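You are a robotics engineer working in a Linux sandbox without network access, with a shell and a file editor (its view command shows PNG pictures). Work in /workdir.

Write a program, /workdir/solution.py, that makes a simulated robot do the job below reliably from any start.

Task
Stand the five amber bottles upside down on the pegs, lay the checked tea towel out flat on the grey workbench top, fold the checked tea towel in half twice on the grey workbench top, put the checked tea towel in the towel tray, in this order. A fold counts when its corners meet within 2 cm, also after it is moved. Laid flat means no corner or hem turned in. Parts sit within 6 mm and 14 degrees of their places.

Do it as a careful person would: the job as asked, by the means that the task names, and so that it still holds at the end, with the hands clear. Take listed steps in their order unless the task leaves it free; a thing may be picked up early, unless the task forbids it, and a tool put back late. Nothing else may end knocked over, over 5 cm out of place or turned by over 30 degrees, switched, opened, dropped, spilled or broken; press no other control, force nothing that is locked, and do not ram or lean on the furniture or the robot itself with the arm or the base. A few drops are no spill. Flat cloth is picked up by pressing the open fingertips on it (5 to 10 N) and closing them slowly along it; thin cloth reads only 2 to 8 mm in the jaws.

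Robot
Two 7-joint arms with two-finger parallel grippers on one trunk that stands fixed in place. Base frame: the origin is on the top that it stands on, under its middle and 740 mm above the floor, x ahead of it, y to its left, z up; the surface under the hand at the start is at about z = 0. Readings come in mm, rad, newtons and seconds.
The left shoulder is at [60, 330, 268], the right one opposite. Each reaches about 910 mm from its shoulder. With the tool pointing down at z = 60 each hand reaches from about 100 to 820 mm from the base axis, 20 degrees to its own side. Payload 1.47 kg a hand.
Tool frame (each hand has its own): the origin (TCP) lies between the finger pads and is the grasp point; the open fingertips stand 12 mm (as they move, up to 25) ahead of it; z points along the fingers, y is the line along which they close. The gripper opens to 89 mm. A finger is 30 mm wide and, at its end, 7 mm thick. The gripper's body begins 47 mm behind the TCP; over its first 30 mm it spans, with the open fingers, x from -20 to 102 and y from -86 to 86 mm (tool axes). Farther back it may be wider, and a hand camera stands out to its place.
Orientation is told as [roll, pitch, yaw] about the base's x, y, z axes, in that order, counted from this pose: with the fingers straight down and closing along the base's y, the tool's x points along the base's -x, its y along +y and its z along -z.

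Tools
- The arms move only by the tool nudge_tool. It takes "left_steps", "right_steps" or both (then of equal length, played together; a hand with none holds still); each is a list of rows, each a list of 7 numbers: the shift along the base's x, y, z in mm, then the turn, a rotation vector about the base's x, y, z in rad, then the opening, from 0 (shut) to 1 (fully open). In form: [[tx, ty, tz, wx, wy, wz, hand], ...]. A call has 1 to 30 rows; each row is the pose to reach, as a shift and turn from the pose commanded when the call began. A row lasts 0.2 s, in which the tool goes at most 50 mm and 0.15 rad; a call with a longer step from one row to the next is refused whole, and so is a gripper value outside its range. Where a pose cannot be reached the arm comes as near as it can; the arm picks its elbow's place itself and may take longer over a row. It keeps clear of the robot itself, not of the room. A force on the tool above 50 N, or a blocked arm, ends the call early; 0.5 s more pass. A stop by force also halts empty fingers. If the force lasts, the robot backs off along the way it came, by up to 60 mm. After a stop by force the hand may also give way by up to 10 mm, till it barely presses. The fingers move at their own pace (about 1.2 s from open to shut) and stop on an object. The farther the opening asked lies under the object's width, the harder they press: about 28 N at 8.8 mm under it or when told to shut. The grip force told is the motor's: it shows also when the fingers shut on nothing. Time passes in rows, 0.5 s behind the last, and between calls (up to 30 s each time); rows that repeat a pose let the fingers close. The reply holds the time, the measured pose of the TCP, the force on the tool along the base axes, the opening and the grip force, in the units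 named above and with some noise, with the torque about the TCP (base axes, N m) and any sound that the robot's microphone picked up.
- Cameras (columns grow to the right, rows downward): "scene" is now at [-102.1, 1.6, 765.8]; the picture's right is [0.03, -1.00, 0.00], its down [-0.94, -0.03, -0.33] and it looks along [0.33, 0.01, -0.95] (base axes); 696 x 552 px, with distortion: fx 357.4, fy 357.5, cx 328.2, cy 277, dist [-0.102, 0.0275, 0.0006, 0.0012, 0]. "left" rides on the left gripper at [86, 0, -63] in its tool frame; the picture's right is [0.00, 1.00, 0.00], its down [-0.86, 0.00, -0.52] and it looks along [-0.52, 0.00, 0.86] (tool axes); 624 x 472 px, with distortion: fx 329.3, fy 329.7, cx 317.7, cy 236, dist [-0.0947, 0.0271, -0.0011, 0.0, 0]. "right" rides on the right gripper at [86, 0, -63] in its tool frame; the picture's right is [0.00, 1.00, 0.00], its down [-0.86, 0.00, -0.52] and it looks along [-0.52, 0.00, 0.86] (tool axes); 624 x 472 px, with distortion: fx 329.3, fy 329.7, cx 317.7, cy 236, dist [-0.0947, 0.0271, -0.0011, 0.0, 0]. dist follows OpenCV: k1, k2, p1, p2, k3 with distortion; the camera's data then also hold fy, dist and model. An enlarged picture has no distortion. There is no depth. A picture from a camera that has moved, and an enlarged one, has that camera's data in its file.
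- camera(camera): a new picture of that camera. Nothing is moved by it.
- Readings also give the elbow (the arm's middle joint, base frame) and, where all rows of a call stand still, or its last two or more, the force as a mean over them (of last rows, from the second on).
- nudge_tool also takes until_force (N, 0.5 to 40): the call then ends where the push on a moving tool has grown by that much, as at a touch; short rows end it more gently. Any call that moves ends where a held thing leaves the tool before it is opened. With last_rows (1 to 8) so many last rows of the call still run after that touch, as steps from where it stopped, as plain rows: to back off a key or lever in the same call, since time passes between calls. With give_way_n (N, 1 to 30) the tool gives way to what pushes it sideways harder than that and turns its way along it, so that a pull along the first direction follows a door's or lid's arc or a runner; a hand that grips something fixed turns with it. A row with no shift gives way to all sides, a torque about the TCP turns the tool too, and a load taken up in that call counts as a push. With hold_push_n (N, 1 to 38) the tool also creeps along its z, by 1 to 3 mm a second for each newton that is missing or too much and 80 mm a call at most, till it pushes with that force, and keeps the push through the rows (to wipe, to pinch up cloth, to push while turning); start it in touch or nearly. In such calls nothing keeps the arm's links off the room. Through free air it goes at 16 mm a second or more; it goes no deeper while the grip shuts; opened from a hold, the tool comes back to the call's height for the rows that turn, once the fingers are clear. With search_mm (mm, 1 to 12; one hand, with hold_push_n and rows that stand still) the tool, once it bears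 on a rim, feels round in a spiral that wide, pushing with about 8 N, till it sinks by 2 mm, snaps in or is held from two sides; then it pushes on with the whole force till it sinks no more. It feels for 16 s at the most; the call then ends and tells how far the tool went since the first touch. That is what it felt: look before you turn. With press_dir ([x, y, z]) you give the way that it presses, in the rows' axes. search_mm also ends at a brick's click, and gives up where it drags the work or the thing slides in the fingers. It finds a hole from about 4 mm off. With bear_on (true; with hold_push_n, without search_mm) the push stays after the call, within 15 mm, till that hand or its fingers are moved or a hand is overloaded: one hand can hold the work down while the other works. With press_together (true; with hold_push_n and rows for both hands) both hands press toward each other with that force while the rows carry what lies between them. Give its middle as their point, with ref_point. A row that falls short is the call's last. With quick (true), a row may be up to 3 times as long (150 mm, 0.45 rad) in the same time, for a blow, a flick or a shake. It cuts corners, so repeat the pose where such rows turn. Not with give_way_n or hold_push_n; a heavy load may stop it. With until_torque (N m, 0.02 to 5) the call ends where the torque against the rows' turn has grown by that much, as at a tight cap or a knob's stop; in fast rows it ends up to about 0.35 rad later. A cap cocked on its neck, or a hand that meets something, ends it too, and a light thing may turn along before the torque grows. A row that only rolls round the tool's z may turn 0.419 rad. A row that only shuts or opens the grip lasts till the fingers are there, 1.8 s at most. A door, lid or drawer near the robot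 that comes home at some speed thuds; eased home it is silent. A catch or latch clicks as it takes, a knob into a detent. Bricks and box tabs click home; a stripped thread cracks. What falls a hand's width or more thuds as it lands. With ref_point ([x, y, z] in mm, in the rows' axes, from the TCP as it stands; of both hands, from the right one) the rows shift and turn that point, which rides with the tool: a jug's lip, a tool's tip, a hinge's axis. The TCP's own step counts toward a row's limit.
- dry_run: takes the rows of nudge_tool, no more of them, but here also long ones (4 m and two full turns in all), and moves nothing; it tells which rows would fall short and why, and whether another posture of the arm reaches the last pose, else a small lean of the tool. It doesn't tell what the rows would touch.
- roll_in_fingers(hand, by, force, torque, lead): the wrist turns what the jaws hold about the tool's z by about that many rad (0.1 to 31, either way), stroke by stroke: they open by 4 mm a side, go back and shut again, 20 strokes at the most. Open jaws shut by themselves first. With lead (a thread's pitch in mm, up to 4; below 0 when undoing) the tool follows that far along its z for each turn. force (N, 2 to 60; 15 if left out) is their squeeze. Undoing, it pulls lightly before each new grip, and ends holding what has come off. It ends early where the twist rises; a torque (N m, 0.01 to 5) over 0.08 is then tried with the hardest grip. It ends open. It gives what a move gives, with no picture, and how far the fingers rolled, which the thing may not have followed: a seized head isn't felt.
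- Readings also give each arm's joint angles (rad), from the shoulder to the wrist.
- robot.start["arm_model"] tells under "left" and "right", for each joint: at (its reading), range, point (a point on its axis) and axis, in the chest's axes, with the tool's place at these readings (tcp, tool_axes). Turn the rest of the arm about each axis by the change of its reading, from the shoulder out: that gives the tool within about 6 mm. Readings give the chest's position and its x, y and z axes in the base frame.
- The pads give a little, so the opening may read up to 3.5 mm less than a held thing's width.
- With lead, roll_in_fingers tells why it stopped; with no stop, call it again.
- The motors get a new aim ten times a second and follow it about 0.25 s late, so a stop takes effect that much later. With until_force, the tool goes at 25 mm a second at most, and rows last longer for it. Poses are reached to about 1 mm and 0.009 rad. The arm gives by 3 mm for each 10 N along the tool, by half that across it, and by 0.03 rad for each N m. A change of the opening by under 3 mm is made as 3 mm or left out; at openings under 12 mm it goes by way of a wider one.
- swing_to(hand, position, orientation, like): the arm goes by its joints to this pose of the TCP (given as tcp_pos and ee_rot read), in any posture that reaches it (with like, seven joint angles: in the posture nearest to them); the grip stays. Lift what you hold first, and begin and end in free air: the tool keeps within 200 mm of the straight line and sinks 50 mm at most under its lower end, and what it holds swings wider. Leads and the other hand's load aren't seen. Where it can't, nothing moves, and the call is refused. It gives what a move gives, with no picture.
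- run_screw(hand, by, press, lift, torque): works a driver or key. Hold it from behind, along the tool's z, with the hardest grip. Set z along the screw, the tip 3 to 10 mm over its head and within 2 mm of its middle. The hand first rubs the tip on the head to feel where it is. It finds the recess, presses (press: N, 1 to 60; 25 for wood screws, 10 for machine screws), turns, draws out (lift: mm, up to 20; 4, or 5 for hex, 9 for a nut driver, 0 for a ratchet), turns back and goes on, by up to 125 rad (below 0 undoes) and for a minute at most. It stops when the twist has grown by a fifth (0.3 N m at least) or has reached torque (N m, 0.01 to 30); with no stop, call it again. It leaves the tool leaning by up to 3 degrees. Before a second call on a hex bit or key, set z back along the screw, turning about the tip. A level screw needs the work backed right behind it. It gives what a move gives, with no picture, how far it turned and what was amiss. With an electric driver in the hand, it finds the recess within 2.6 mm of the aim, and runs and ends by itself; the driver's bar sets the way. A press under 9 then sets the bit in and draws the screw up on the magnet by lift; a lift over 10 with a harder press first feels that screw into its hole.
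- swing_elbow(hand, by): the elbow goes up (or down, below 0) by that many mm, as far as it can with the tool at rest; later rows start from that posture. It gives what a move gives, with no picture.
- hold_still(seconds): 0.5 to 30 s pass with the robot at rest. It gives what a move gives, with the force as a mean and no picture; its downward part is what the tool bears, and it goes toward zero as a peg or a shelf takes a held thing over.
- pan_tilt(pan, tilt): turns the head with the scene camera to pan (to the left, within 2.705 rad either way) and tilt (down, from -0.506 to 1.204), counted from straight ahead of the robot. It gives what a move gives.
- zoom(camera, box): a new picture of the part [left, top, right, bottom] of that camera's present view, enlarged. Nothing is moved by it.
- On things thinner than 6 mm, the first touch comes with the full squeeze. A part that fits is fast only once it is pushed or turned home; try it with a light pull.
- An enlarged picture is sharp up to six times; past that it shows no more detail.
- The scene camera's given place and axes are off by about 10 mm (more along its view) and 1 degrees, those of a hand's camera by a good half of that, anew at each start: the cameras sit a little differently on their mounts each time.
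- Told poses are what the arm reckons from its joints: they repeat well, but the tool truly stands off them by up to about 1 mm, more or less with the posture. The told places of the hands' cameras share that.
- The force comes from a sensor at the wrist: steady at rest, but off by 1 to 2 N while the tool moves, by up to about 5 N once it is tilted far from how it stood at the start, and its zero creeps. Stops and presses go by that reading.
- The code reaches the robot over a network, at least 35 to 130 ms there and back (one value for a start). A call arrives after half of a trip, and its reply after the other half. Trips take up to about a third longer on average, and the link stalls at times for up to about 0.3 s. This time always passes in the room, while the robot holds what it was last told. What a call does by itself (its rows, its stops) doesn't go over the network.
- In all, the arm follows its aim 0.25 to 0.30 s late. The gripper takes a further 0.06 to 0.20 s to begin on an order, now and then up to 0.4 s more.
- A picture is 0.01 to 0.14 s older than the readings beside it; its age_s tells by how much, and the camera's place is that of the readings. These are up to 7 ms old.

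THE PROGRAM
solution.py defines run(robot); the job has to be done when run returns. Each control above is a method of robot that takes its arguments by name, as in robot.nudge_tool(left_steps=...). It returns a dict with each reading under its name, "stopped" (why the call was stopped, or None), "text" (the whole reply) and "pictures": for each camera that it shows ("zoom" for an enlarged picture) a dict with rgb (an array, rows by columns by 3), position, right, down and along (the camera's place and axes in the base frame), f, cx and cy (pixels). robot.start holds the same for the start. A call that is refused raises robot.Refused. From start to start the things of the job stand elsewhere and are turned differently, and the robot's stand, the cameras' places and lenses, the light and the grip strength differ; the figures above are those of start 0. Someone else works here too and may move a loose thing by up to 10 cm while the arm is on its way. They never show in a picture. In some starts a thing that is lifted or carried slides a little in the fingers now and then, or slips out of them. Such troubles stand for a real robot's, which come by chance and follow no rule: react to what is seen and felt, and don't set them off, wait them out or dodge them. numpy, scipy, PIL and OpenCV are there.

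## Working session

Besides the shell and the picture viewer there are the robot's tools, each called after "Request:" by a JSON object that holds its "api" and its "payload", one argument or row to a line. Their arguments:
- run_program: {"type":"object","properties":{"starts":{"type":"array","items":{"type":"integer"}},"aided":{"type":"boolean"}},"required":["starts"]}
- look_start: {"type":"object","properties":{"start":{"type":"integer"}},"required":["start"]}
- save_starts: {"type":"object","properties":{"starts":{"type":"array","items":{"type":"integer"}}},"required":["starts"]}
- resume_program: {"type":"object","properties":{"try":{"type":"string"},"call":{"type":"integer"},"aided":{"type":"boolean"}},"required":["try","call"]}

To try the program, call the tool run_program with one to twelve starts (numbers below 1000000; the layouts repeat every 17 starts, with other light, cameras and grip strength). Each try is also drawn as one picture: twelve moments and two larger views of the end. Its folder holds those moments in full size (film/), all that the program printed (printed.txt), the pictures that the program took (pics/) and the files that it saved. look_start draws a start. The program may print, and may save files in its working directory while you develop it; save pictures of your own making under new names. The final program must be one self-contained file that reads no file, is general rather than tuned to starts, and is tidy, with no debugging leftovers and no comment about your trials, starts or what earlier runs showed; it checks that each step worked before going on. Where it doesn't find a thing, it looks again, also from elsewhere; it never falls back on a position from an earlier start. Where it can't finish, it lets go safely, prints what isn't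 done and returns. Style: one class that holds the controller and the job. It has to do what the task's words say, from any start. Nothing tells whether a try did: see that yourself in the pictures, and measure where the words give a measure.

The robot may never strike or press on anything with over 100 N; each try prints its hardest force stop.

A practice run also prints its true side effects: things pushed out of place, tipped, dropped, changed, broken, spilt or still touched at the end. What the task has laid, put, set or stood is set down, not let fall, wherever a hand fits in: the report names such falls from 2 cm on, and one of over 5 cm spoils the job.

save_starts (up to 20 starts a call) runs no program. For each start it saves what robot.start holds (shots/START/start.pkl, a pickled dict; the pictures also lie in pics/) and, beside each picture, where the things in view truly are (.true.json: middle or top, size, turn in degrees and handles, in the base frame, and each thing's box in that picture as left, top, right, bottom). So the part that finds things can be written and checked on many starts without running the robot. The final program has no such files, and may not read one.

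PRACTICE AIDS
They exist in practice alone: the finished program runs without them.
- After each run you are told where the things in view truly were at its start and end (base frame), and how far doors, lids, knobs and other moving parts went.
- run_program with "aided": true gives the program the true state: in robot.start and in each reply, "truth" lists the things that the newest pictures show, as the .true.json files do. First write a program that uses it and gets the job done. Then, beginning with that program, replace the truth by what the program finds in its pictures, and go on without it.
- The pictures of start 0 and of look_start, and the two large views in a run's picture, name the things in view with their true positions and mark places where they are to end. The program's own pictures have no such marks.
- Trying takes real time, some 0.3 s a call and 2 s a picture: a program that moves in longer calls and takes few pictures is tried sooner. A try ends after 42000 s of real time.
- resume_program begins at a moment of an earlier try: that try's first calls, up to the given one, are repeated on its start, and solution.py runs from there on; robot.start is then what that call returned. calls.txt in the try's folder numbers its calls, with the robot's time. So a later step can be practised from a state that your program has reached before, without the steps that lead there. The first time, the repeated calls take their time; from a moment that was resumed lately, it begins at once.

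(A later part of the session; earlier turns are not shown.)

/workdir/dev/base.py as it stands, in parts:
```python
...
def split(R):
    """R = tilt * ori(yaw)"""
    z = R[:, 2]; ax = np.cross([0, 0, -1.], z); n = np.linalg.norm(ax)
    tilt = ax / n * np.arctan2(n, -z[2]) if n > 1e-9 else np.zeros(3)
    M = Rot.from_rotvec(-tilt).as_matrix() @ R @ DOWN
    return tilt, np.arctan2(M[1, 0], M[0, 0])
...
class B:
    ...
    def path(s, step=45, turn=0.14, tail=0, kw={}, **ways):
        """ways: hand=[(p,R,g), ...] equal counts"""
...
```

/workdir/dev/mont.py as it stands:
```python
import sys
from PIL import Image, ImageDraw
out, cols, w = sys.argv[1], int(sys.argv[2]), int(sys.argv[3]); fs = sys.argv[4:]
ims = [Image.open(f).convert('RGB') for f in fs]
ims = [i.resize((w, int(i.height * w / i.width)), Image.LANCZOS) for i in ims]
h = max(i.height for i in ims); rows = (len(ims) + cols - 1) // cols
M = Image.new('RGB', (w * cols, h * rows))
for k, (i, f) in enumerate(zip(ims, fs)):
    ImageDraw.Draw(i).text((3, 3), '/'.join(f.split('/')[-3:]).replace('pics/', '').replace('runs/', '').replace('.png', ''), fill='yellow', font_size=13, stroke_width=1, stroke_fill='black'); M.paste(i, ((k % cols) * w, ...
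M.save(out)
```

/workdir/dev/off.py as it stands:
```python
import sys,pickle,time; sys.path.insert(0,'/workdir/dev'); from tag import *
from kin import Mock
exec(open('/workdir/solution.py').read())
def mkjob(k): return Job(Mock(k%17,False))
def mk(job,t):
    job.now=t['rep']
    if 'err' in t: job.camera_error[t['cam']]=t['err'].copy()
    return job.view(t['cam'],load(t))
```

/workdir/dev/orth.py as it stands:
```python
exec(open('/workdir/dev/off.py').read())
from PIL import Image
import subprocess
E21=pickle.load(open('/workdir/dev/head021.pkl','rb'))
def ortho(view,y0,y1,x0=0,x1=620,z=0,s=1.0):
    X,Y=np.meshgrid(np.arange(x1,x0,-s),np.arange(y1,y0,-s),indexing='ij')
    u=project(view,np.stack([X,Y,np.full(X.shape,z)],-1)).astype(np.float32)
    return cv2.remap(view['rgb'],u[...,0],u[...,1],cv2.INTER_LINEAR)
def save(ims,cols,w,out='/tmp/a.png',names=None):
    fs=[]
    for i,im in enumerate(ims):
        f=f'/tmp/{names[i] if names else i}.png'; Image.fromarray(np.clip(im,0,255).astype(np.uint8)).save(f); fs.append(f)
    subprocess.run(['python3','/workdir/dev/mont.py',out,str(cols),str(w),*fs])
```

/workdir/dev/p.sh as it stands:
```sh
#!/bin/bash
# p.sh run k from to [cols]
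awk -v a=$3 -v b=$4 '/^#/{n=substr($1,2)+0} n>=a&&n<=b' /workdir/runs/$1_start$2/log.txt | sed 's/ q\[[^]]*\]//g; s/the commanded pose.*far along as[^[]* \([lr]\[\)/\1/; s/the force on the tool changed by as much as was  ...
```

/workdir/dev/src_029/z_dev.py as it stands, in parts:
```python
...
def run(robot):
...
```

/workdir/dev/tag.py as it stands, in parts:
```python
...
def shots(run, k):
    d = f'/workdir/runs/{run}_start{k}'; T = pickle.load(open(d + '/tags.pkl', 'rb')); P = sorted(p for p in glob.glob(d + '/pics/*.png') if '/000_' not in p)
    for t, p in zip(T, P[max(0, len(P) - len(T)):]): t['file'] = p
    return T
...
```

```bash
cd /workdir; cat dev/fl.py dev/lays.py; grep -n "121\|force on the tool" runs/029_start51/log.txt | grep -v "changed by as much" | cut -c1-420 | head
```

```text
"""fl.py run caller nth starts: towel pictures of a caller with outline, corners and truth"""
exec(open('/workdir/dev/tm.py').read().split("if __name__")[0])
import re
def lane(run,k):
    l=[x for x in open(f'/workdir/runs/{run}_start{k}/log.txt') if x.startswith('   bench')][0]; return float(l.split()[1]), float(l.split()[-1])
def truth(t):
    c=[x for x in t['truth'] if 'checked' in x['name'] and 'own_corners' in x]
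    return np.array(c[0]['own_corners']) if c else None
def panel(run,k,t,g,sheet=False,x0=100,x1=620,hw=260):
    j=mkjob(k); e,y=lane(run,k); y=int(y); p=plan_view(mk(j,t)); tw=towel_view(p,g,e); im=draw(p,tw,y,sheet,x0,x1,hw); c=truth(t)
    if c is not None:
        for i,q in enumerate(c): cv2.putText(im,str(i),(int(y+hw-1-q[1])-5,int(x1-1-q[0])+5),0,.7,(255,0,255) if q[2]<30 else (0,255,255),2)
    return im
def grey_of(run,k):
    T=shots(run,k); return bench_grey(mk(mkjob(k),[t for t in T if t['tag']=='survey_bench'][0]))
if __name__=='__main__':
    run=sys.argv[1]; ims=[]; names=[]
    for a in sys.argv[4:]:
        k,ns=a.split(':'); k=int(k); T=shots(run,k); g=grey_of(run,k)
        for n in ns.split(','):
            t=[t for t in T if t['n']==int(n)][0]; sh=sys.argv[3]=='s'; ims.append(panel(run,k,t,g,sh,20 if sh else 100)); names.append(f'{k}#{n}')
    save(ims,int(sys.argv[2]),min(520,1900//int(sys.argv[2])),names=names)
"""lays.py run starts: flap tips in each lay, the holders' distance to true corners, and what came of it"""
exec(open('/workdir/dev/fl.py').read().split('\nif __name__')[0])
run=sys.argv[1]
for k in map(int,sys.argv[2:]):
    T=shots(run,k); g=grey_of(run,k); e,y=lane(run,k); L=open(f'/workdir/runs/{run}_start{k}/log.txt').read().split('\n')
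    for i,l in enumerate(L):
        if not l.startswith('   lay'): continue
        n=int([x for x in L[:i] if x.startswith('#')][-1].split()[0][1:]); t=[t for t in T if t['n']==n][0]
        D=[x for x in L[:i] if x.startswith('   diagonal')][-1].split()[1]
        nxt=[]
        for x in L[i+1:]:
            if x.startswith('   diagonal'): break
            if x.startswith(('   pinch','   short','   STATE','   TROUBLE')): nxt.append(x.split()[0][0]+x.split()[1][:3])
            if x.startswith('   STATE'): break
        j=mkjob(k); v=mk(j,t); tw=towel_view(plan_view(v),g,e); c=truth(t); out=[]
        for h in HANDS:
            f=j.fingertips(h); tips=flap_tips(tw,f[:2]); b=min(tips,key=lambda t:t[0]) if tips else None
            out.append('%s off%3d %s'%(h[0],norm(c-f).min(),'d%.1f len%3d y%4d'%(b[0],norm(b[1]-f[:2]),b[1][1]-y) if b else '                 '))
        print(k,n,'D'+D[:3],*out,*nxt)
137:#97 lower nudge t=159.5 r12  r[294.0, -313.9, 121.0][0.019, -1.202, -2.798] F[0.6, -0.3, -0.1] w36.0 q[0.19, 0.43, 0.04, 2.09, -0.14, 1.82, -0.07]
152:#110 pick_bottle nudge t=179.1 r4  r[422.0, -341.9, 121.1][0.005, 0.388, -3.128] F[-0.2, 0.2, 0.5] w49.9 q[-0.01, -0.38, -0.03, 2.92, 0.02, 0.22, -0.07]
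169:#121 lower nudge t=198.8 r6  r[306.0, -263.7, 175.9][0.016, -1.199, -2.793] F[0.3, -0.1, -0.3] w36.0 q[0.12, 0.39, 0.21, 1.96, -0.08, 2.0, 0.03]
466:#345 put_down nudge t=684.2 r54 stopped in row 14 (left hand): the force on the tool passed its limit at 121 N (the readings are from after the stop); the commanded pose is now the m l[258.4, 51.8, 26.1][0.0, -0.002, 1.457] F[-0.9, 0.8, 4.8] w2.8 q[0.43, 0.04, 0.52, 2.71, -0.05, 0.4, -0.7] r[423.4, 23.0, 233.6][-0.005, 0.002, -0.895] F[-0.1, -0.9, -1.5] w4.3 q[0.77, 0.12, 0.0, 1.87, 0.0, 1.15, -1.48]
```

```bash
cd /workdir; python3 dev/lays.py 029 51 52 53 54 55 57 59 61 62 63 64 66 2>&1 | cut -c1-130
```

```text
51 203 D438 l off  4                   r off 84 d2.4 len175 y-105 plef prig
51 227 D455 l off 37                   r off 50                   plef
51 243 D386 l off 17                   r off 41                   prig
51 259 D390 l off 18                   r off 41                   plef
51 275 D450 l off  3                   r off 42 d2.8 len160 y-113 plef
51 304 D393 l off 97                   r off 38                   plef
51 320 D381 l off 46                   r off 41                   Tthe S0
51 370 D439 l off  7                   r off  9                   prig
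51 386 D425 l off  7                   r off 34                   plef
52 197 D398 l off  3                   r off 94                   prig
52 213 D382 l off  2                   r off 12 d1.3 len200 y -38 plef prig
52 237 D472 l off 38 d7.0 len193 y 113 r off  4                   plef
52 253 D406 l off 46 d1.5 len185 y 188 r off  4                   prig plef
52 277 D457 l off 12                   r off 33 d2.4 len194 y -71 plef prig
52 301 D407 l off 39                   r off 49                   plef
52 317 D376 l off 25 d5.7 len235 y 153 r off 63                   prig
52 333 D422 l off 27 d12.5 len210 y 159 r off 12                   Tthe S0
52 362 D401 l off  9                   r off 10 d2.6 len185 y-108 plef prig
52 386 D469 l off 34 d2.4 len169 y 181 r off 49                   prig plef
52 410 D496 l off 22 d1.2 len229 y 153 r off 35 d6.9 len194 y -43
53 196 D422 l off  2                   r off  7                   prig
53 212 D481 l off  1                   r off  6 d1.3 len192 y -78 plef prig
53 236 D519 l off 35 d3.9 len215 y 111 r off  1 d0.5 len261 y -58 plef s225 S1
54 210 D390 l off 75 d0.3 len281 y -25 r off 14 d2.4 len179 y -25 prig s296 S0
54 247 D447 l off  5                   r off  8                   prig
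54 265 D454 l off  4                   r off  5 d2.2 len181 y -83 plef prig
54 289 D493 l off 41                   r off  3                   plef
54 305 D498 l off  2 d2.2 len238 y 114 r off  2                   prig prig s231 S1
55 197 D437 l off  1 d2.2 len203 y 154 r off 94 d2.7 len161 y-110 prig
55 215 D422 l off  0 d1.1 len207 y 142 r off 23                   prig plef
55 239 D477 l off 38                   r off 36                   prig
55 255 D390 l off 36                   r off 14 d2.5 len183 y-101 plef prig
55 279 D439 l off 20 d7.4 len160 y 144 r off  3 d0.6 len231 y -25 plef s236 S1
55 357 D415 l off  5                   r off 13 d1.8 len208 y -39 plef prig
55 381 D476 l off 33                   r off  1 d0.9 len252 y -44 plef s248 S1
57 198 D418 l off  7                   r off  9                   prig
57 214 D472 l off  6                   r off  1 d0.5 len240 y -39 plef s248 S0
57 251 D459 l off 23 d1.9 len214 y 106 r off 23 d0.1 len239 y -46 plef s229 S1
59 221 D402 l off 23 d0.2 len229 y 149 r off 94                   prig s252 S0
59 258 D487 l off  4 d3.6 len228 y 121 r off  6 d5.7 len191 y -76 prig
59 274 D468 l off  4                   r off 23 d5.7 len181 y -81 plef
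59 290 D457 l off 11 d0.3 len246 y  86 r off 24 d5.0 len188 y -69 prig s257 S1
61 209 D440 l off 22                   r off 86                   prig
61 225 D495 l off 24 d1.9 len183 y 139 r off  9 d1.4 len188 y -76 plef prig
61 249 D429 l off 68                   r off 21 d0.6 len303 y 124 plef
61 267 D450 l off 16 d2.0 len204 y  92 r off 21 d1.3 len297 y  92 plef
61 286 D461 l off 28 d3.4 len191 y 109 r off 22                   prig
61 302 D436 l off 30 d1.2 len212 y 158 r off  2                   prig s176 plef
61 326 D466 l off  7                   r off 35 d6.7 len162 y -51 prig
61 342 D471 l off  7                   r off  5                   Tthe S0
61 371 D395 l off 15 d5.3 len184 y  95 r off 45 d5.8 len278 y  95 prig
61 387 D445 l off 15                   r off 10 d2.2 len189 y -74 plef prig
61 411 D502 l off 35 d10.0 len180 y 121 r off 12 d1.9 len232 y -78
62 194 D388 l off 36 d1.5 len194 y 190 r off 99                   prig plef
62 218 D448 l off 50                   r off 41 d2.3 len180 y -70 plef prig
62 242 D470 l off 41 d2.6 len219 y 104 r off  5 d0.5 len245 y -56 plef s256 S1
63 197 D462 l off  2 d0.5 len242 y  85 r off 20 d4.6 len209 y -67 prig s255 S1
64 184 D418 l off 42                   r off 94                   prig
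64 200 D491 l off 41                   r off  5 d0.3 len248 y -38 plef s252 S1
64 357 D398 l off  4                   r off 11 d1.5 len239 y -53 plef s262 S1
66 197 D453 l off 14 d1.6 len194 y 146 r off 26                   prig
66 215 D488 l off 15 d2.0 len197 y 132 r off 11 d3.6 len232 y -52 prig prig prig prig
66 252 D504 l off 14 d1.1 len206 y 148 r off 12 d3.8 len217 y -60 prig plef
66 276 D439 l off 10                   r off 28                   prig
66 292 D434 l off 10                   r off 16 d2.4 len190 y -78 plef prig
66 316 D503 l off 32                   r off  3                   plef
66 332 D478 l off 22                   r off  2 d4.9 len218 y -50 prig
66 348 D475 l off 22                   r off  9 d7.2 len166 y -79 Tthe S0
```

```bash
cd /workdir; python3 dev/fl.py 029 5 c 51:203,227,243,370,386 52:213,237,362 53:196,212 54:247,265,289 57:198 59:258,274 61:342 66:276,316,332
```

```text
(no output)
```

View /tmp/a.png

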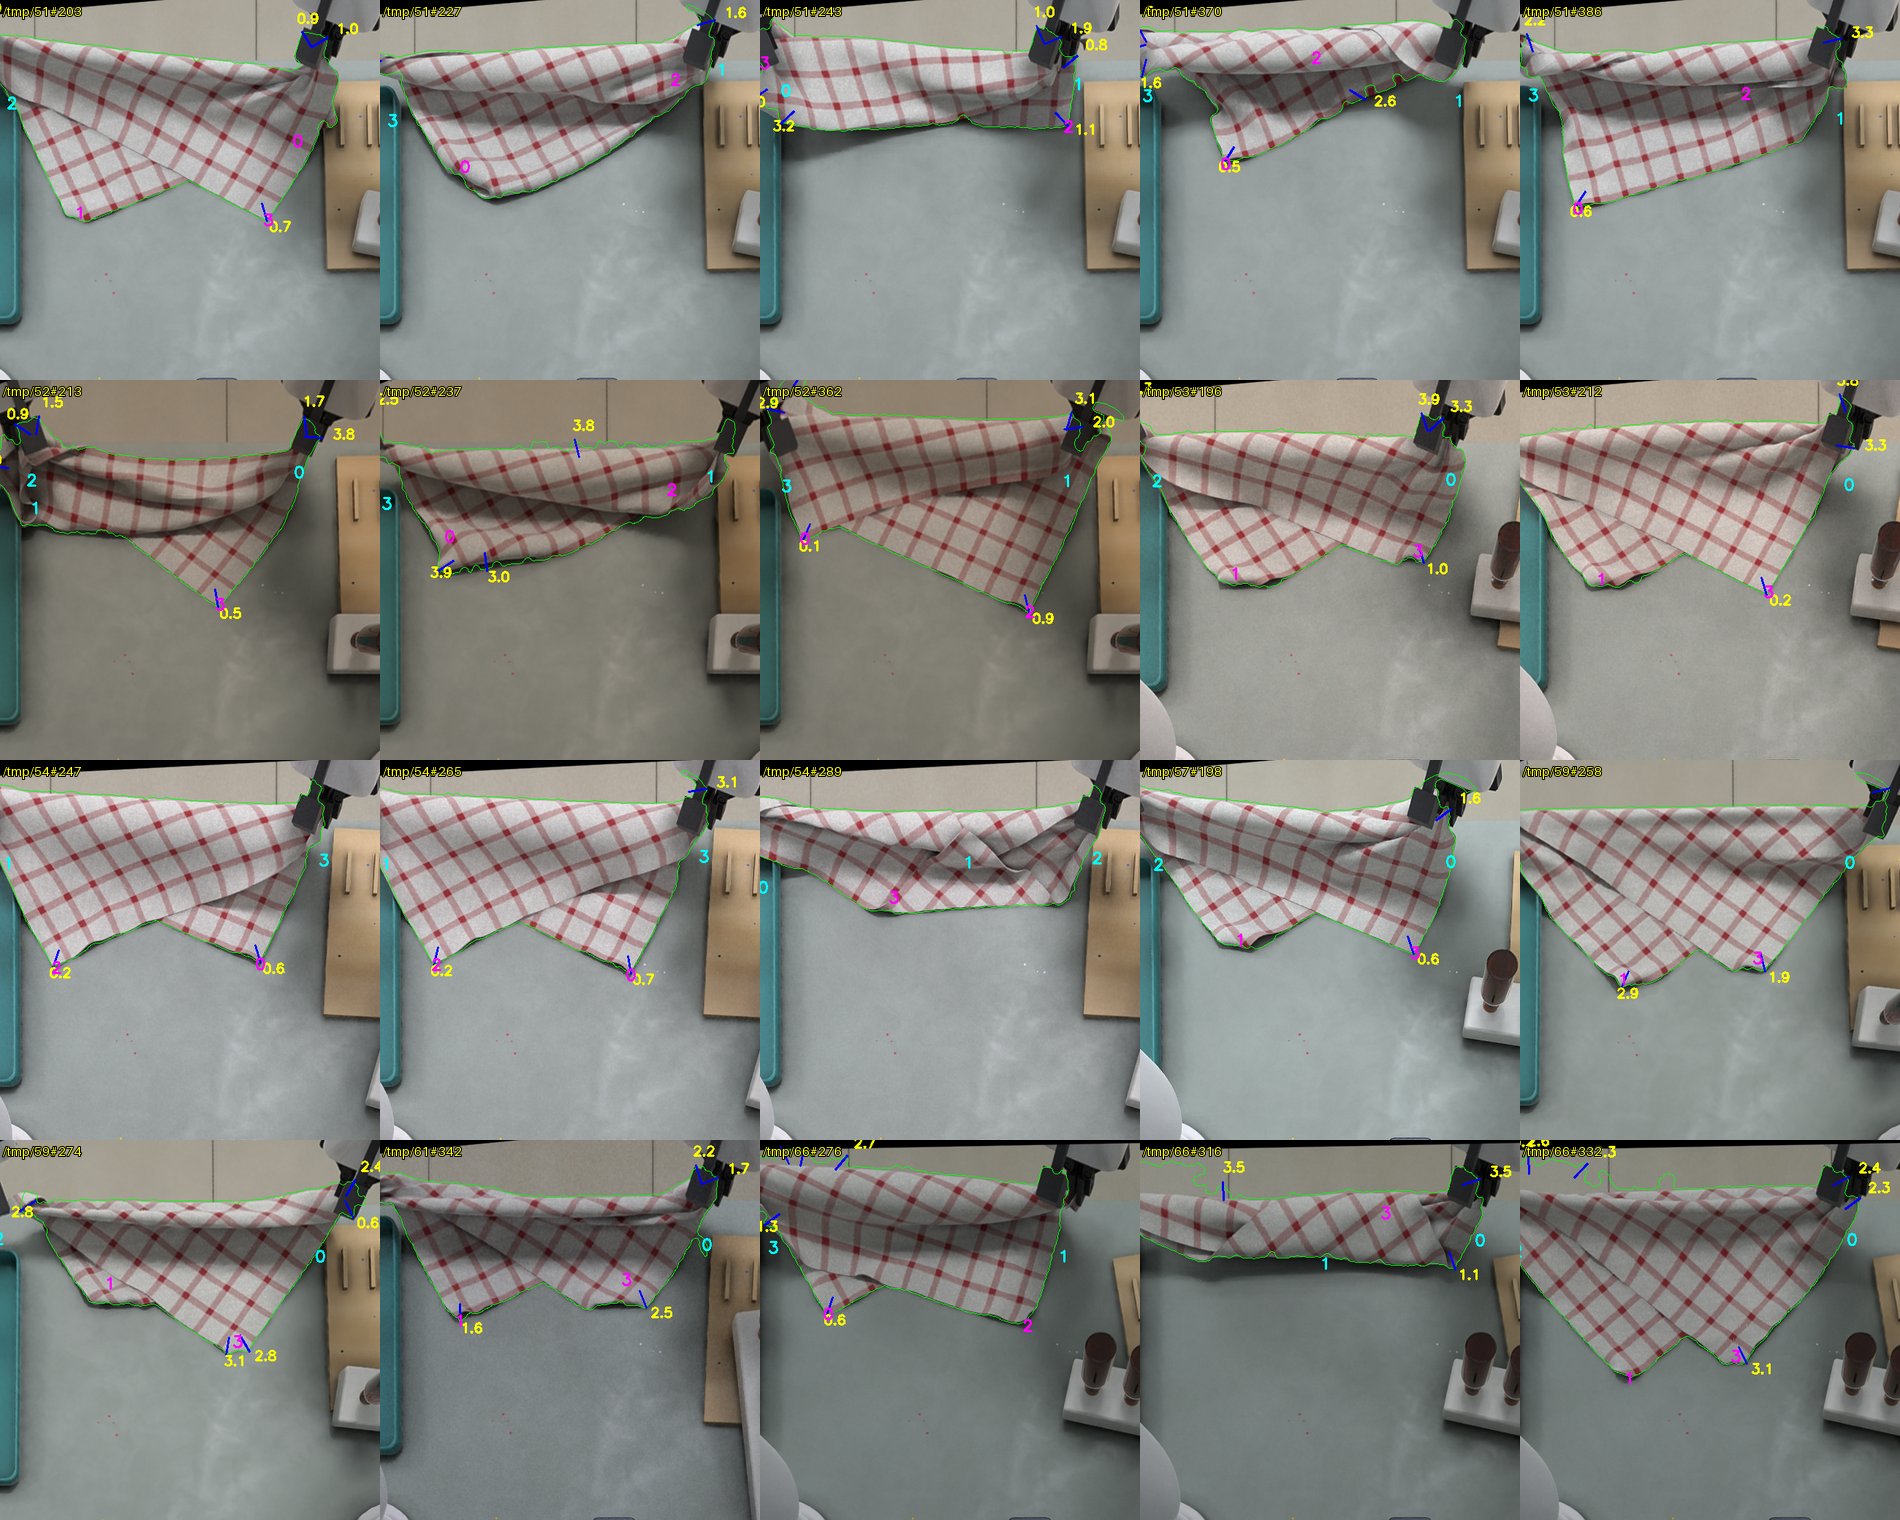

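```bash
cd /workdir; dev/p.sh 029 54 236 266 230; sed -n 1,40p dev/tm.py
```

```text
#236 take_trailing nudge t=423.0  r[234.7, 177.6, 559.7][0.62, 0.36, -0.78] F[-0.9, 0.0, -0.8] w2.7
#237 take_trailing nudge t=426.9  r[575.7, -82.1, 280.1][0.00, 0.0, -0.89] F[0.2, 0.7, -0.1] w2.7
#238 see_towel zoom t=426.9  
   T [[635, -148, 17], [382, 176, 1], [407, 17, 1], [571, -88, 249]] 0.31 spread 411.4
   pinch left [402.1, 158.91] 0.76 54
#239 pinch nudge t=430.6  l[401.7, 158.4, 44.5][0.00, 0.00, 0.75] F[0.2, 0.2, -0.2] w54.0
#240 pinch nudge t=431.9  l[402.8, 158.9, 26.8][0.00, 0.00, 0.75] F[0.2, 0.3, 0.2] w54.0
#241 pinch nudge t=435.5  l[405.1, 157.8, 28.3][-0.01, -0.00, 0.75] F[1.0, -1.2, 8.0] w6.1
#242 pinch_corner nudge t=436.7  l[402.7, 159.2, 74.0][-0.00, 0.00, 0.75] F[0.4, 0.2, -0.4] w3.0
#243 together nudge t=439.4  l[399.8, 277.9, 379.7][0.00, 0.00, 0.40] F[0.4, 0.1, -0.8] w3.0 r[400.0, -83.8, 380.1][-0.00, 0.0, -0.4] F[0.0, 0.4, 0.1] w2.7
#244 stretch nudge t=442.1 stopped in row 9 (right hand): FORCE l[400.1, 320.5, 380.2][-0.00, -0.00, 0.40] F[0.2, -2.7, -0.3] w3.0 r[399.9, -127.0, 380.4][0.0, 0.00, -0.4] F[0.2, 2.6, 0.2] w3.0
   diagonal 447.5
#245 together nudge t=444.8  l[199.7, 322.8, 354.4][0.42, 0.64, 0.63] F[0.6, -0.8, -0.3] w3.0 r[200.2, -112.7, 354.3][-0.08, 0.18, -0.40] F[0.3, 1.9, -0.4] w2.7
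#246 together nudge t=448.1  l[481.2, 318.3, 100.5][0.00, -0.00, 0.52] F[0.0, 0.0, -0.2] w3.0 r[480.4, -108.2, 100.4][-0.00, 0.00, -0.40] F[0.4, 1.1, 0.0] w2.7
#247 see_towel zoom t=448.1  
   T [[338, -28, 9], [476, 317, 75], [333, 251, 7], [480, -115, 70]] 0.42 spread 432.0
   lay [(2.4, 'left', 160)]
#248 take_flap nudge t=449.6  r[450.0, -96.0, 85.9][0.0, 0.00, -0.40] F[0.3, 0.2, 0.1] w2.7
#249 let_go nudge t=452.0  r[450.0, -96.5, 160.8][0.0, 0.0, -0.40] F[0.2, 0.4, -0.2] w53.6
#250 take_flap nudge t=453.6  l[489.7, 325.3, 82.5][-0.00, 0.49, 0.59] F[0.0, 0.2, -0.2] w3.0 r[450.4, -96.4, 235.9][0.0, 0.00, -0.40] F[0.3, 0.2, 0.0] w53.6
#251 see_towel zoom t=453.6  
   T [[345, -23, 9], [476, 317, 63], [330, 265, 7], [485, -112, 1]] 0.49 spread 433.6
#252 park swing t=456.3  r[469.5, -223.7, 320.4][0.00, 0.00, -1.94] F[0.3, 0.4, 0.0] w53.6
#253 ascend nudge t=458.1  l[489.7, 324.8, 219.7][0.00, 0.00, 0.59] F[0.2, 0.0, -0.8] w3.0
#254 take_trailing nudge t=462.3  l[235.2, -42.7, 560.5][-0.21, 0.10, 0.88] F[0.4, 0.5, -0.6] w3.0
#255 take_trailing nudge t=466.9  l[574.5, 216.0, 280.7][-0.00, 0.0, 0.90] F[0.3, 0.1, -0.7] w3.0
#256 see_towel zoom t=466.9  
   T [[371, 176, 11], [571, 212, 256], [531, 242, 108], [380, 26, 1]] 0.26 spread 368.9
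   pinch right [400.08, 42.83] -0.91 54
#257 pinch nudge t=470.5  r[400.6, 43.2, 43.7][-0.00, -0.00, -0.90] F[0.4, 0.5, 0.2] w53.6
#258 pinch nudge t=471.8  r[399.6, 43.3, 27.1][-0.00, -0.00, -0.90] F[0.3, 0.4, 0.6] w53.6
#259 pinch nudge t=479.9  r[402.3, 44.9, 25.8][0.00, -0.00, -0.90] F[1.0, 1.7, 7.1] w4.2
#260 pinch_corner nudge t=481.1  r[399.8, 42.2, 70.8][-0.00, 0.0, -0.90] F[0.3, 0.2, 0.0] w3.4
#261 together nudge t=484.8  l[400.8, 259.0, 379.9][0.0, 0.0, 0.39] F[-0.1, -0.2, -0.2] w3.0 r[400.5, -64.3, 380.2][0.00, 0.00, -0.40] F[0.2, 0.4, 0.2] w3.4
#262 stretch nudge t=488.4 stopped in row 13 (left hand): FORCE l[400.6, 324.5, 379.3][-0.00, 0.0, 0.39] F[0.3, -2.5, -0.3] w3.0 r[399.9, -130.3, 380.4][0.00, 0.00, -0.40] F[0.1, 2.8, 0.0] w4.2
   diagonal 454.8
#263 together nudge t=491.3  l[200.3, 327.0, 355.4][0.43, 0.62, 0.66] F[0.4, -1.2, -0.5] w3.0 r[200.2, -116.4, 354.8][-0.09, 0.20, -0.40] F[0.3, 2.2, -0.2] w4.2
#264 together nudge t=495.3  l[479.0, 321.5, 100.2][0.01, 0.00, 0.52] F[0.4, -0.5, -0.4] w3.0 r[480.1, -112.6, 100.1][-0.00, 0.0, -0.39] F[0.3, 0.9, 0.2] w4.2
#265 see_towel zoom t=495.3  
   T [[323, -15, 9], [475, 320, 75], [337, 251, 4], [485, -115, 74]] 0.43 spread 435.1
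   lay [(2.4, 'right', 181)]
#266 take_flap nudge t=497.6  l[449.5, 310.1, 84.4][0.0, 0.00, 0.52] F[0.1, 0.0, -0.2] w3.0
"""tm.py run tags starts : towel outlines, corners"""
exec(open('/workdir/dev/orth.py').read())
def bench_grey(view):
    p=plan_view(view); return usual_grey(p[300:1100,280:500])
def crop(im,y0,y1,x0=20,x1=620): return np.ascontiguousarray(im[y0+600:y1+600,x0:x1].transpose(1,0,2)[::-1,::-1])
def draw(p,tw,y,sheet=False,x0=20,x1=620,hw=230):
    im=crop(p,y-hw,y+hw,x0,x1); px=lambda q:(int(round(y+hw-1-q[1])),int(round(x1-1-q[0])))
    if tw is None: return im
    for q in tw['outline']: cv2.circle(im,px(q),0,(0,255,0))
    if sheet:
        for q in fit_sheet(tw)[0]: cv2.circle(im,px(q),3,(0,0,255))
    else:
        for d,t,a in outline_corners(tw):
            if d<4: cv2.line(im,px(t),px(t+25*toward(a)),(0,0,255),2); cv2.putText(im,'%.1f'%d,px(t-14*toward(a)),0,.6,(255,255,0),2)
    return im
if __name__=='__main__':
    run,tags=sys.argv[1:3]; ims=[]; names=[]
    for k in map(int,sys.argv[3:]):
        j=mkjob(k); T=shots(run,k); v=mk(j,[t for t in T if t['tag'] in('scene','bench')][0]); g=bench_grey(v); e=bench_edge(plan_view(v),g)
        for tag in tags.split(','):
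            for t in [t for t in T if t['tag']==tag][-1:]:
                p=plan_view(mk(j,t)); tw=towel_view(p,g,e); y=YC[k%17]
                ims.append(draw(p,tw,y,tag in('rough','flat','fold1','fold2','lower'),*((120,560) if tag in('heap','tip','laid') else (20,620)))); names.append(f'{k}{tag}')
    save(ims,min(6,len(ims)),330 if len(ims)>4 else 460,names=names)
```

```bash
cd /workdir; cat dev/orth.py | head -30; cat dev/tag.py | head -30; ls runs/029_start54/pics | sed -n 1,5p; ls runs/029_start54/pics | wc -l; ls runs/029_start54 runs/029_start54/film
```

```text
exec(open('/workdir/dev/off.py').read())
from PIL import Image
import subprocess
E21=pickle.load(open('/workdir/dev/head021.pkl','rb'))
def ortho(view,y0,y1,x0=0,x1=620,z=0,s=1.0):
    X,Y=np.meshgrid(np.arange(x1,x0,-s),np.arange(y1,y0,-s),indexing='ij')
    u=project(view,np.stack([X,Y,np.full(X.shape,z)],-1)).astype(np.float32)
    return cv2.remap(view['rgb'],u[...,0],u[...,1],cv2.INTER_LINEAR)
def save(ims,cols,w,out='/tmp/a.png',names=None):
    fs=[]
    for i,im in enumerate(ims):
        f=f'/tmp/{names[i] if names else i}.png'; Image.fromarray(np.clip(im,0,255).astype(np.uint8)).save(f); fs.append(f)
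    subprocess.run(['python3','/workdir/dev/mont.py',out,str(cols),str(w),*fs])
"""tag.py run tags(comma) out cols width starts... : montage"""
import sys, glob, pickle, subprocess, numpy as np
from PIL import Image
def shots(run, k):
    d = f'/workdir/runs/{run}_start{k}'; T = pickle.load(open(d + '/tags.pkl', 'rb')); P = sorted(p for p in glob.glob(d + '/pics/*.png') if '/000_' not in p)
    for t, p in zip(T, P[max(0, len(P) - len(T)):]): t['file'] = p
    return T
def load(t): return dict(t['pic'], rgb=np.array(Image.open(t['file']).convert('RGB')))
if __name__ == '__main__':
    run, tags, out, cols, w = sys.argv[1:6]; fs = []
    for tag in tags.split(','):
        for k in sys.argv[6:]: fs += [t['file'] for t in shots(run, k) if t['tag'] == tag][-1:]
    subprocess.run(['python3', '/workdir/dev/mont.py', out, cols, w, *fs])
def byn(run, k, n): return [t for t in shots(run, k) if t.get('n') == n][0]
000_left.json
000_left.png
000_right.json
000_right.png
000_scene.json
216
runs/029_start54:
calls.txt
film
film.png
log.txt
pics
printed.txt
solution.py
tags.pkl

runs/029_start54/film:
00_0s.png
01_42s.png
02_91s.png
03_149s.png
04_234s.png
05_326s.png
06_522s.png
07_649s.png
08_684s.png
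09_748s.png
10_816s.png
11_848s.png
```

```bash
cd /workdir; cat > dev/raw.py <<'E'
"""raw.py run cols w k:n,n ... : the pictures as taken"""
import sys,subprocess; sys.path.insert(0,'/workdir/dev'); from tag import *
fs=[]
for a in sys.argv[4:]:
    k,ns=a.split(':'); T=shots(sys.argv[1],k)
    for n in ns.split(','):
        f=f'/tmp/{k}_{n}.png'; Image.open([t for t in T if t['n']==int(n)][0]['file']).save(f); fs.append(f)
subprocess.run(['python3','/workdir/dev/mont.py','/tmp/a.png',sys.argv[2],sys.argv[3],*fs])
E
python3 dev/raw.py 029 3 630 54:238,247,251,256,265,305
```

```text
(no output)
```

View /tmp/a.png

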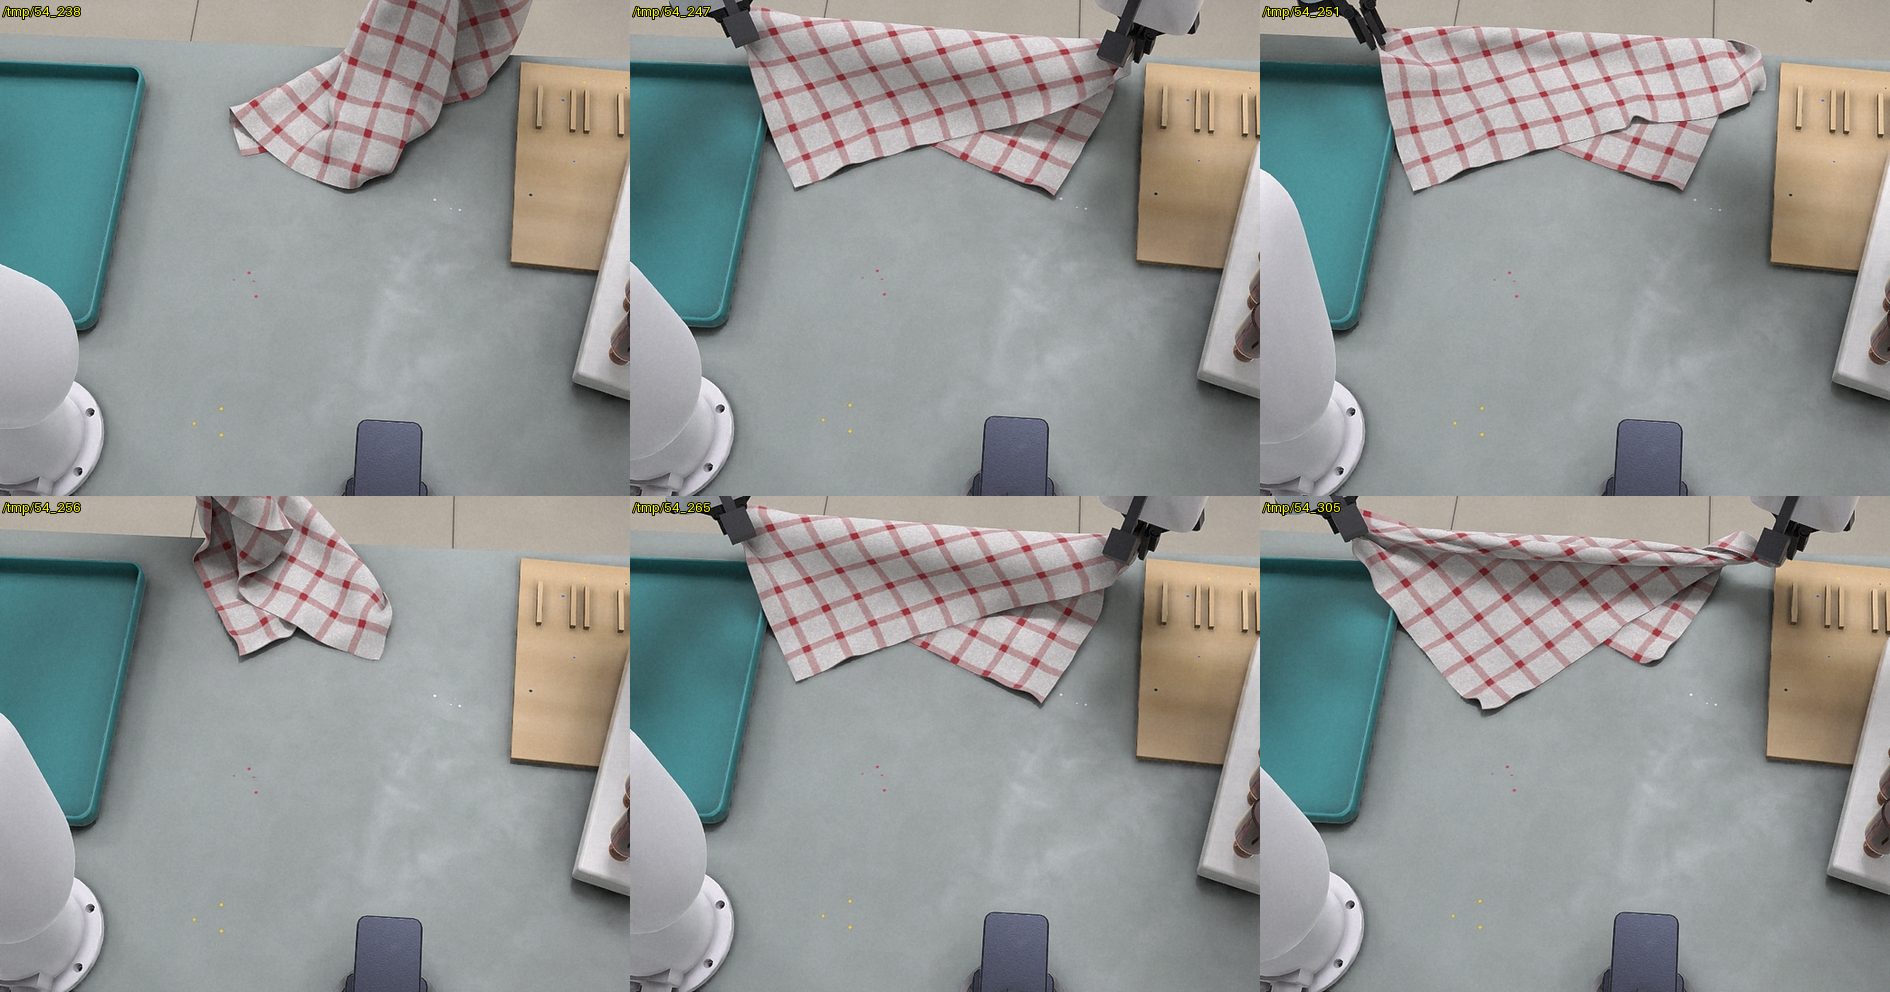

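```bash
cd /workdir; cat > dev/rough.py <<'E'
"""rough.py run : short spans, the state after and its sight"""
import sys,re,glob
for run in sys.argv[1:]:
  for d in sorted(glob.glob(f'/workdir/runs/{run}_start*')):
    L=open(d+'/log.txt').read().split('\n'); S=None; n=None; lay=''
    for l in L:
        m=re.match(r'#(\d+) see_towel',l)
        if m: n=m.group(1)
        if l.startswith('   lay'): lay=l[7:]
        if l.startswith('   short'): S=l.split()[1]; sl=lay
        if l.startswith(('   diagonal','   TROUBLE')): S=None
        if l.startswith('   state'): st=l
        if l.startswith('   T '): T=l
        if l.startswith('   STATE') and S: print(run,d.split('start')[1]+':'+n,'S',S[:3],l.strip(),T.split(']]')[1].split()[0],sl[:60],st.split(']]')[1][:70]); S=None
E
python3 dev/rough.py 024 025 029
```

```text
024 1:190 S 188 STATE 1 0.89   [465.4, 322.3, 413.5, 274.4] [17.0, 13.600000381469727, 10.1999998092
024 11:93 S 196 STATE 1 0.88   [478.8, 326.4, 393.8, 275.6] [40.0, 2.0, 7.0, 6.900000095367432]
024 13:95 S 191 STATE 1 0.9   [459.5, 327.9, 431.1, 261.0] [22.700000762939453, 3.9000000953674316,
024 15:95 S 192 STATE 1 0.86   [466.9, 307.5, 419.8, 255.4] [35.400001525878906, 7.900000095367432, 
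024 2:122 S 201 STATE 0 0.38   [467.2, 80.0, 333.2, 269.1] [16.0, -1.399999976158142, 30.10000038146
024 2:204 S 276 STATE 0 0.33   [66.7, 392.4, 204.2, 311.6] [8.600000381469727, 11.899999618530273, -
024 4:84 S 243 STATE 1 0.96   [439.6, 321.8, 453.6, 295.4] [26.0, 6.400000095367432, 2.299999952316
024 5:94 S 189 STATE 1 0.87   [478.4, 323.0, 408.0, 266.3] [44.400001525878906, 4.5, 18.89999961853
024 5:235 S 193 STATE 1 0.81   [469.5, 282.4, 411.8, 258.4] [38.20000076293945, 14.5, 4.599999904632
024 6:104 S 189 STATE 1 0.91   [462.4, 322.1, 423.6, 278.1] [30.899999618530273, 1.7000000476837158,
024 9:166 S 205 STATE 0 0.74   [456.5, 235.1, 403.0, 272.9] [27.700000762939453, 22.700000762939453,
024 9:200 S 237 STATE 0 0.51   [265.9, 239.9, 315.4, 272.3] [6.5, -2.200000047683716, 14.80000019073
025 34:215 S 246 STATE 1 0.99 [0.5, 9.0]  [455.4, 317.1, 454.3, 306.6] [-1.899999976158142, 2.4000000953674316,
025 35:235 S 264 STATE 1 0.99 [0.75, 0.61]  [454.1, 314.2, 452.3, 310.5] [8.199999809265137, 1.0, 4.1999998092651
025 35:369 S 206 STATE 1 0.9 [1.3, 2.33]  [438.1, 322.2, 449.0, 275.7] [1.100000023841858, 11.199999809265137, 
025 36:239 S 256 STATE 0 0.74 [0.5, 9.0]  [445.0, 222.1, 418.4, 283.2] [4.599999904632568, 0.6000000238418579, 
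025 36:275 S 261 STATE 1 0.9 [0.75, 9.0]  [451.6, 276.7, 453.3, 296.8] [-1.399999976158142, -2.5999999046325684
025 37:205 S 190 STATE 0 0.68 [0.84, 9.0]  [445.8, 196.6, 436.8, 255.2] [6.400000095367432, -0.5, 2.5, 12.0]
025 37:241 S 223 STATE 1 0.9 [0.87, 9.0]  [441.4, 324.9, 431.9, 282.5] [27.200000762939453, 11.600000381469727,
025 37:331 S 215 STATE 1 0.75 [0.43, 0.7]  [458.4, 311.9, 372.3, 246.5] [22.799999237060547, 21.5, 4.19999980926
025 39:223 S 215 STATE 1 0.95 [1.3, 1.23]  [451.1, 323.6, 454.5, 291.1] [16.0, 4.400000095367432, 4.800000190734
025 39:382 S 223 STATE 1 0.95 [5.28, 0.6]  [451.1, 322.1, 443.2, 298.3] [21.700000762939453, 3.799999952316284, 
025 40:306 S 245 STATE 1 0.98 [0.51, 9.0]  [452.8, 317.3, 455.5, 307.1] [-3.0999999046325684, 0.4000000059604645
025 40:494 S 183 STATE 0 0.68 [9.0, 2.77]  [400.6, 234.7, 451.5, 234.4] [12.300000190734863, 5.099999904632568, 
025 42:223 S 248 STATE 1 0.97 [0.37, 0.53]  [460.3, 318.6, 432.4, 308.3] [-4.400000095367432, 5.599999904632568, 
025 43:259 S 176 STATE 0 0.73 [9.0, 1.79]  [446.0, 245.8, 436.2, 228.6] [-1.0, 0.30000001192092896, 0.6000000238
025 43:295 S 176 STATE 0 0.78 [9.0, 3.09]  [452.0, 259.0, 454.2, 233.8] [14.0, 9.5, 3.9000000953674316, -1.0]
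025 43:331 S 190 STATE 0 0.62 [9.0, 2.07]  [378.9, 229.3, 461.1, 212.9] [4.5, 3.4000000953674316, 27.0, 13.60000
025 43:400 S 185 STATE 0 0.54 [1.85, 9.0]  [540.9, 150.2, 402.8, 273.6] [118.5999984741211, 6.0, 1.0, 3.0]
025 47:406 S 253 STATE 0 0.99 [2.1, 0.43]  [452.7, 315.5, 453.5, 311.2] [112.4000015258789, 3.0, 1.5, -2.7000000
029 53:253 S 225 STATE 1 0.95 [(0.4, 'right', 261)]  [456.2, 318.8, 441.6, 305.6] [30.5, 7.8, 3.9, 2.2]
029 54:227 S 296 STATE 0 0.78 [(0.3, 'left', 281), (1.5, 'left', 211), (2.3, 'right', 180)  [311.9, 399.3, 322.3, 337.8] [0.7, 8.5, 19.1, 16.1]
029 54:330 S 231 STATE 1 0.96 [(2.5, 'left', 239)]  [440.8, 317.3, 456.8, 299.4] [14.0, 4.6, 6.4, 7.2]
029 55:296 S 236 STATE 1 0.94 [(0.4, 'right', 232)]  [436.7, 320.3, 455.1, 291.9] [7.3, 8.3, 6.8, -0.3]
029 55:398 S 248 STATE 1 0.98 [(0.7, 'right', 252)]  [460.3, 317.3, 452.6, 308.0] [5.7, 11.9, 4.4, -0.4]
029 57:231 S 248 STATE 0 0.87 [(0.5, 'right', 241)]  [438.9, 276.3, 458.9, 291.0] [11.8, 1.4, 0.3, 4.0]
029 57:268 S 229 STATE 1 0.95 [(1.7, 'left', 215), (0.1, 'right', 238)]  [455.9, 317.7, 443.1, 301.0] [8.3, 0.1, 7.6, 11.4]
029 59:238 S 252 STATE 0 0.64 [(0.3, 'left', 229)]  [449.1, 137.7, 416.1, 295.6] [4.7, 1.0, 0.8, 11.0]
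029 59:307 S 257 STATE 1 0.98 [(0.3, 'left', 246)]  [449.8, 319.3, 442.2, 312.6] [-3.6, 7.2, 3.1, 11.5]
029 62:259 S 256 STATE 1 0.93 [(2.2, 'left', 220), (0.6, 'right', 246)]  [422.9, 319.8, 440.4, 302.7] [4.8, -0.6, 1.5, 0.3]
029 63:214 S 255 STATE 1 0.98 [(0.5, 'left', 243)]  [451.0, 317.7, 445.5, 306.2] [-0.4, 3.2, 4.2, 11.5]
029 64:217 S 252 STATE 1 0.97 [(0.3, 'right', 248)]  [437.3, 317.8, 455.6, 306.5] [6.9, -0.4, 3.4, 0.5]
029 64:374 S 262 STATE 1 0.88 [(1.2, 'right', 240)]  [377.0, 317.7, 451.7, 302.8] [-0.7, 0.9, 6.4, 6.4]
```

```bash
cd /workdir; python3 dev/fl.py 025 5 c 36:239 37:205,331 40:494 43:259,295,331,400 35:369 39:223; cp /tmp/a.png /tmp/b1.png; python3 dev/fl.py 029 5 c 57:231 59:238 54:227 64:374 53:253; cp /tmp/a.png /tmp/b2.png;  python3 dev/fl.py 024 5 c 1:190 11:93 13:95 9:166 5:94; python3 -c "
from PIL import Image
I=[Image.open(f) for f in ('/tmp/b1.png','/tmp/b2.png','/tmp/a.png')]
o=Image.new('RGB',(I[0].width,sum(i.height for i in I))); y=0
for i in I: o.paste(i,(0,y)); y+=i.height
o.save('/tmp/a.png')"
```

```text
(no output)
```

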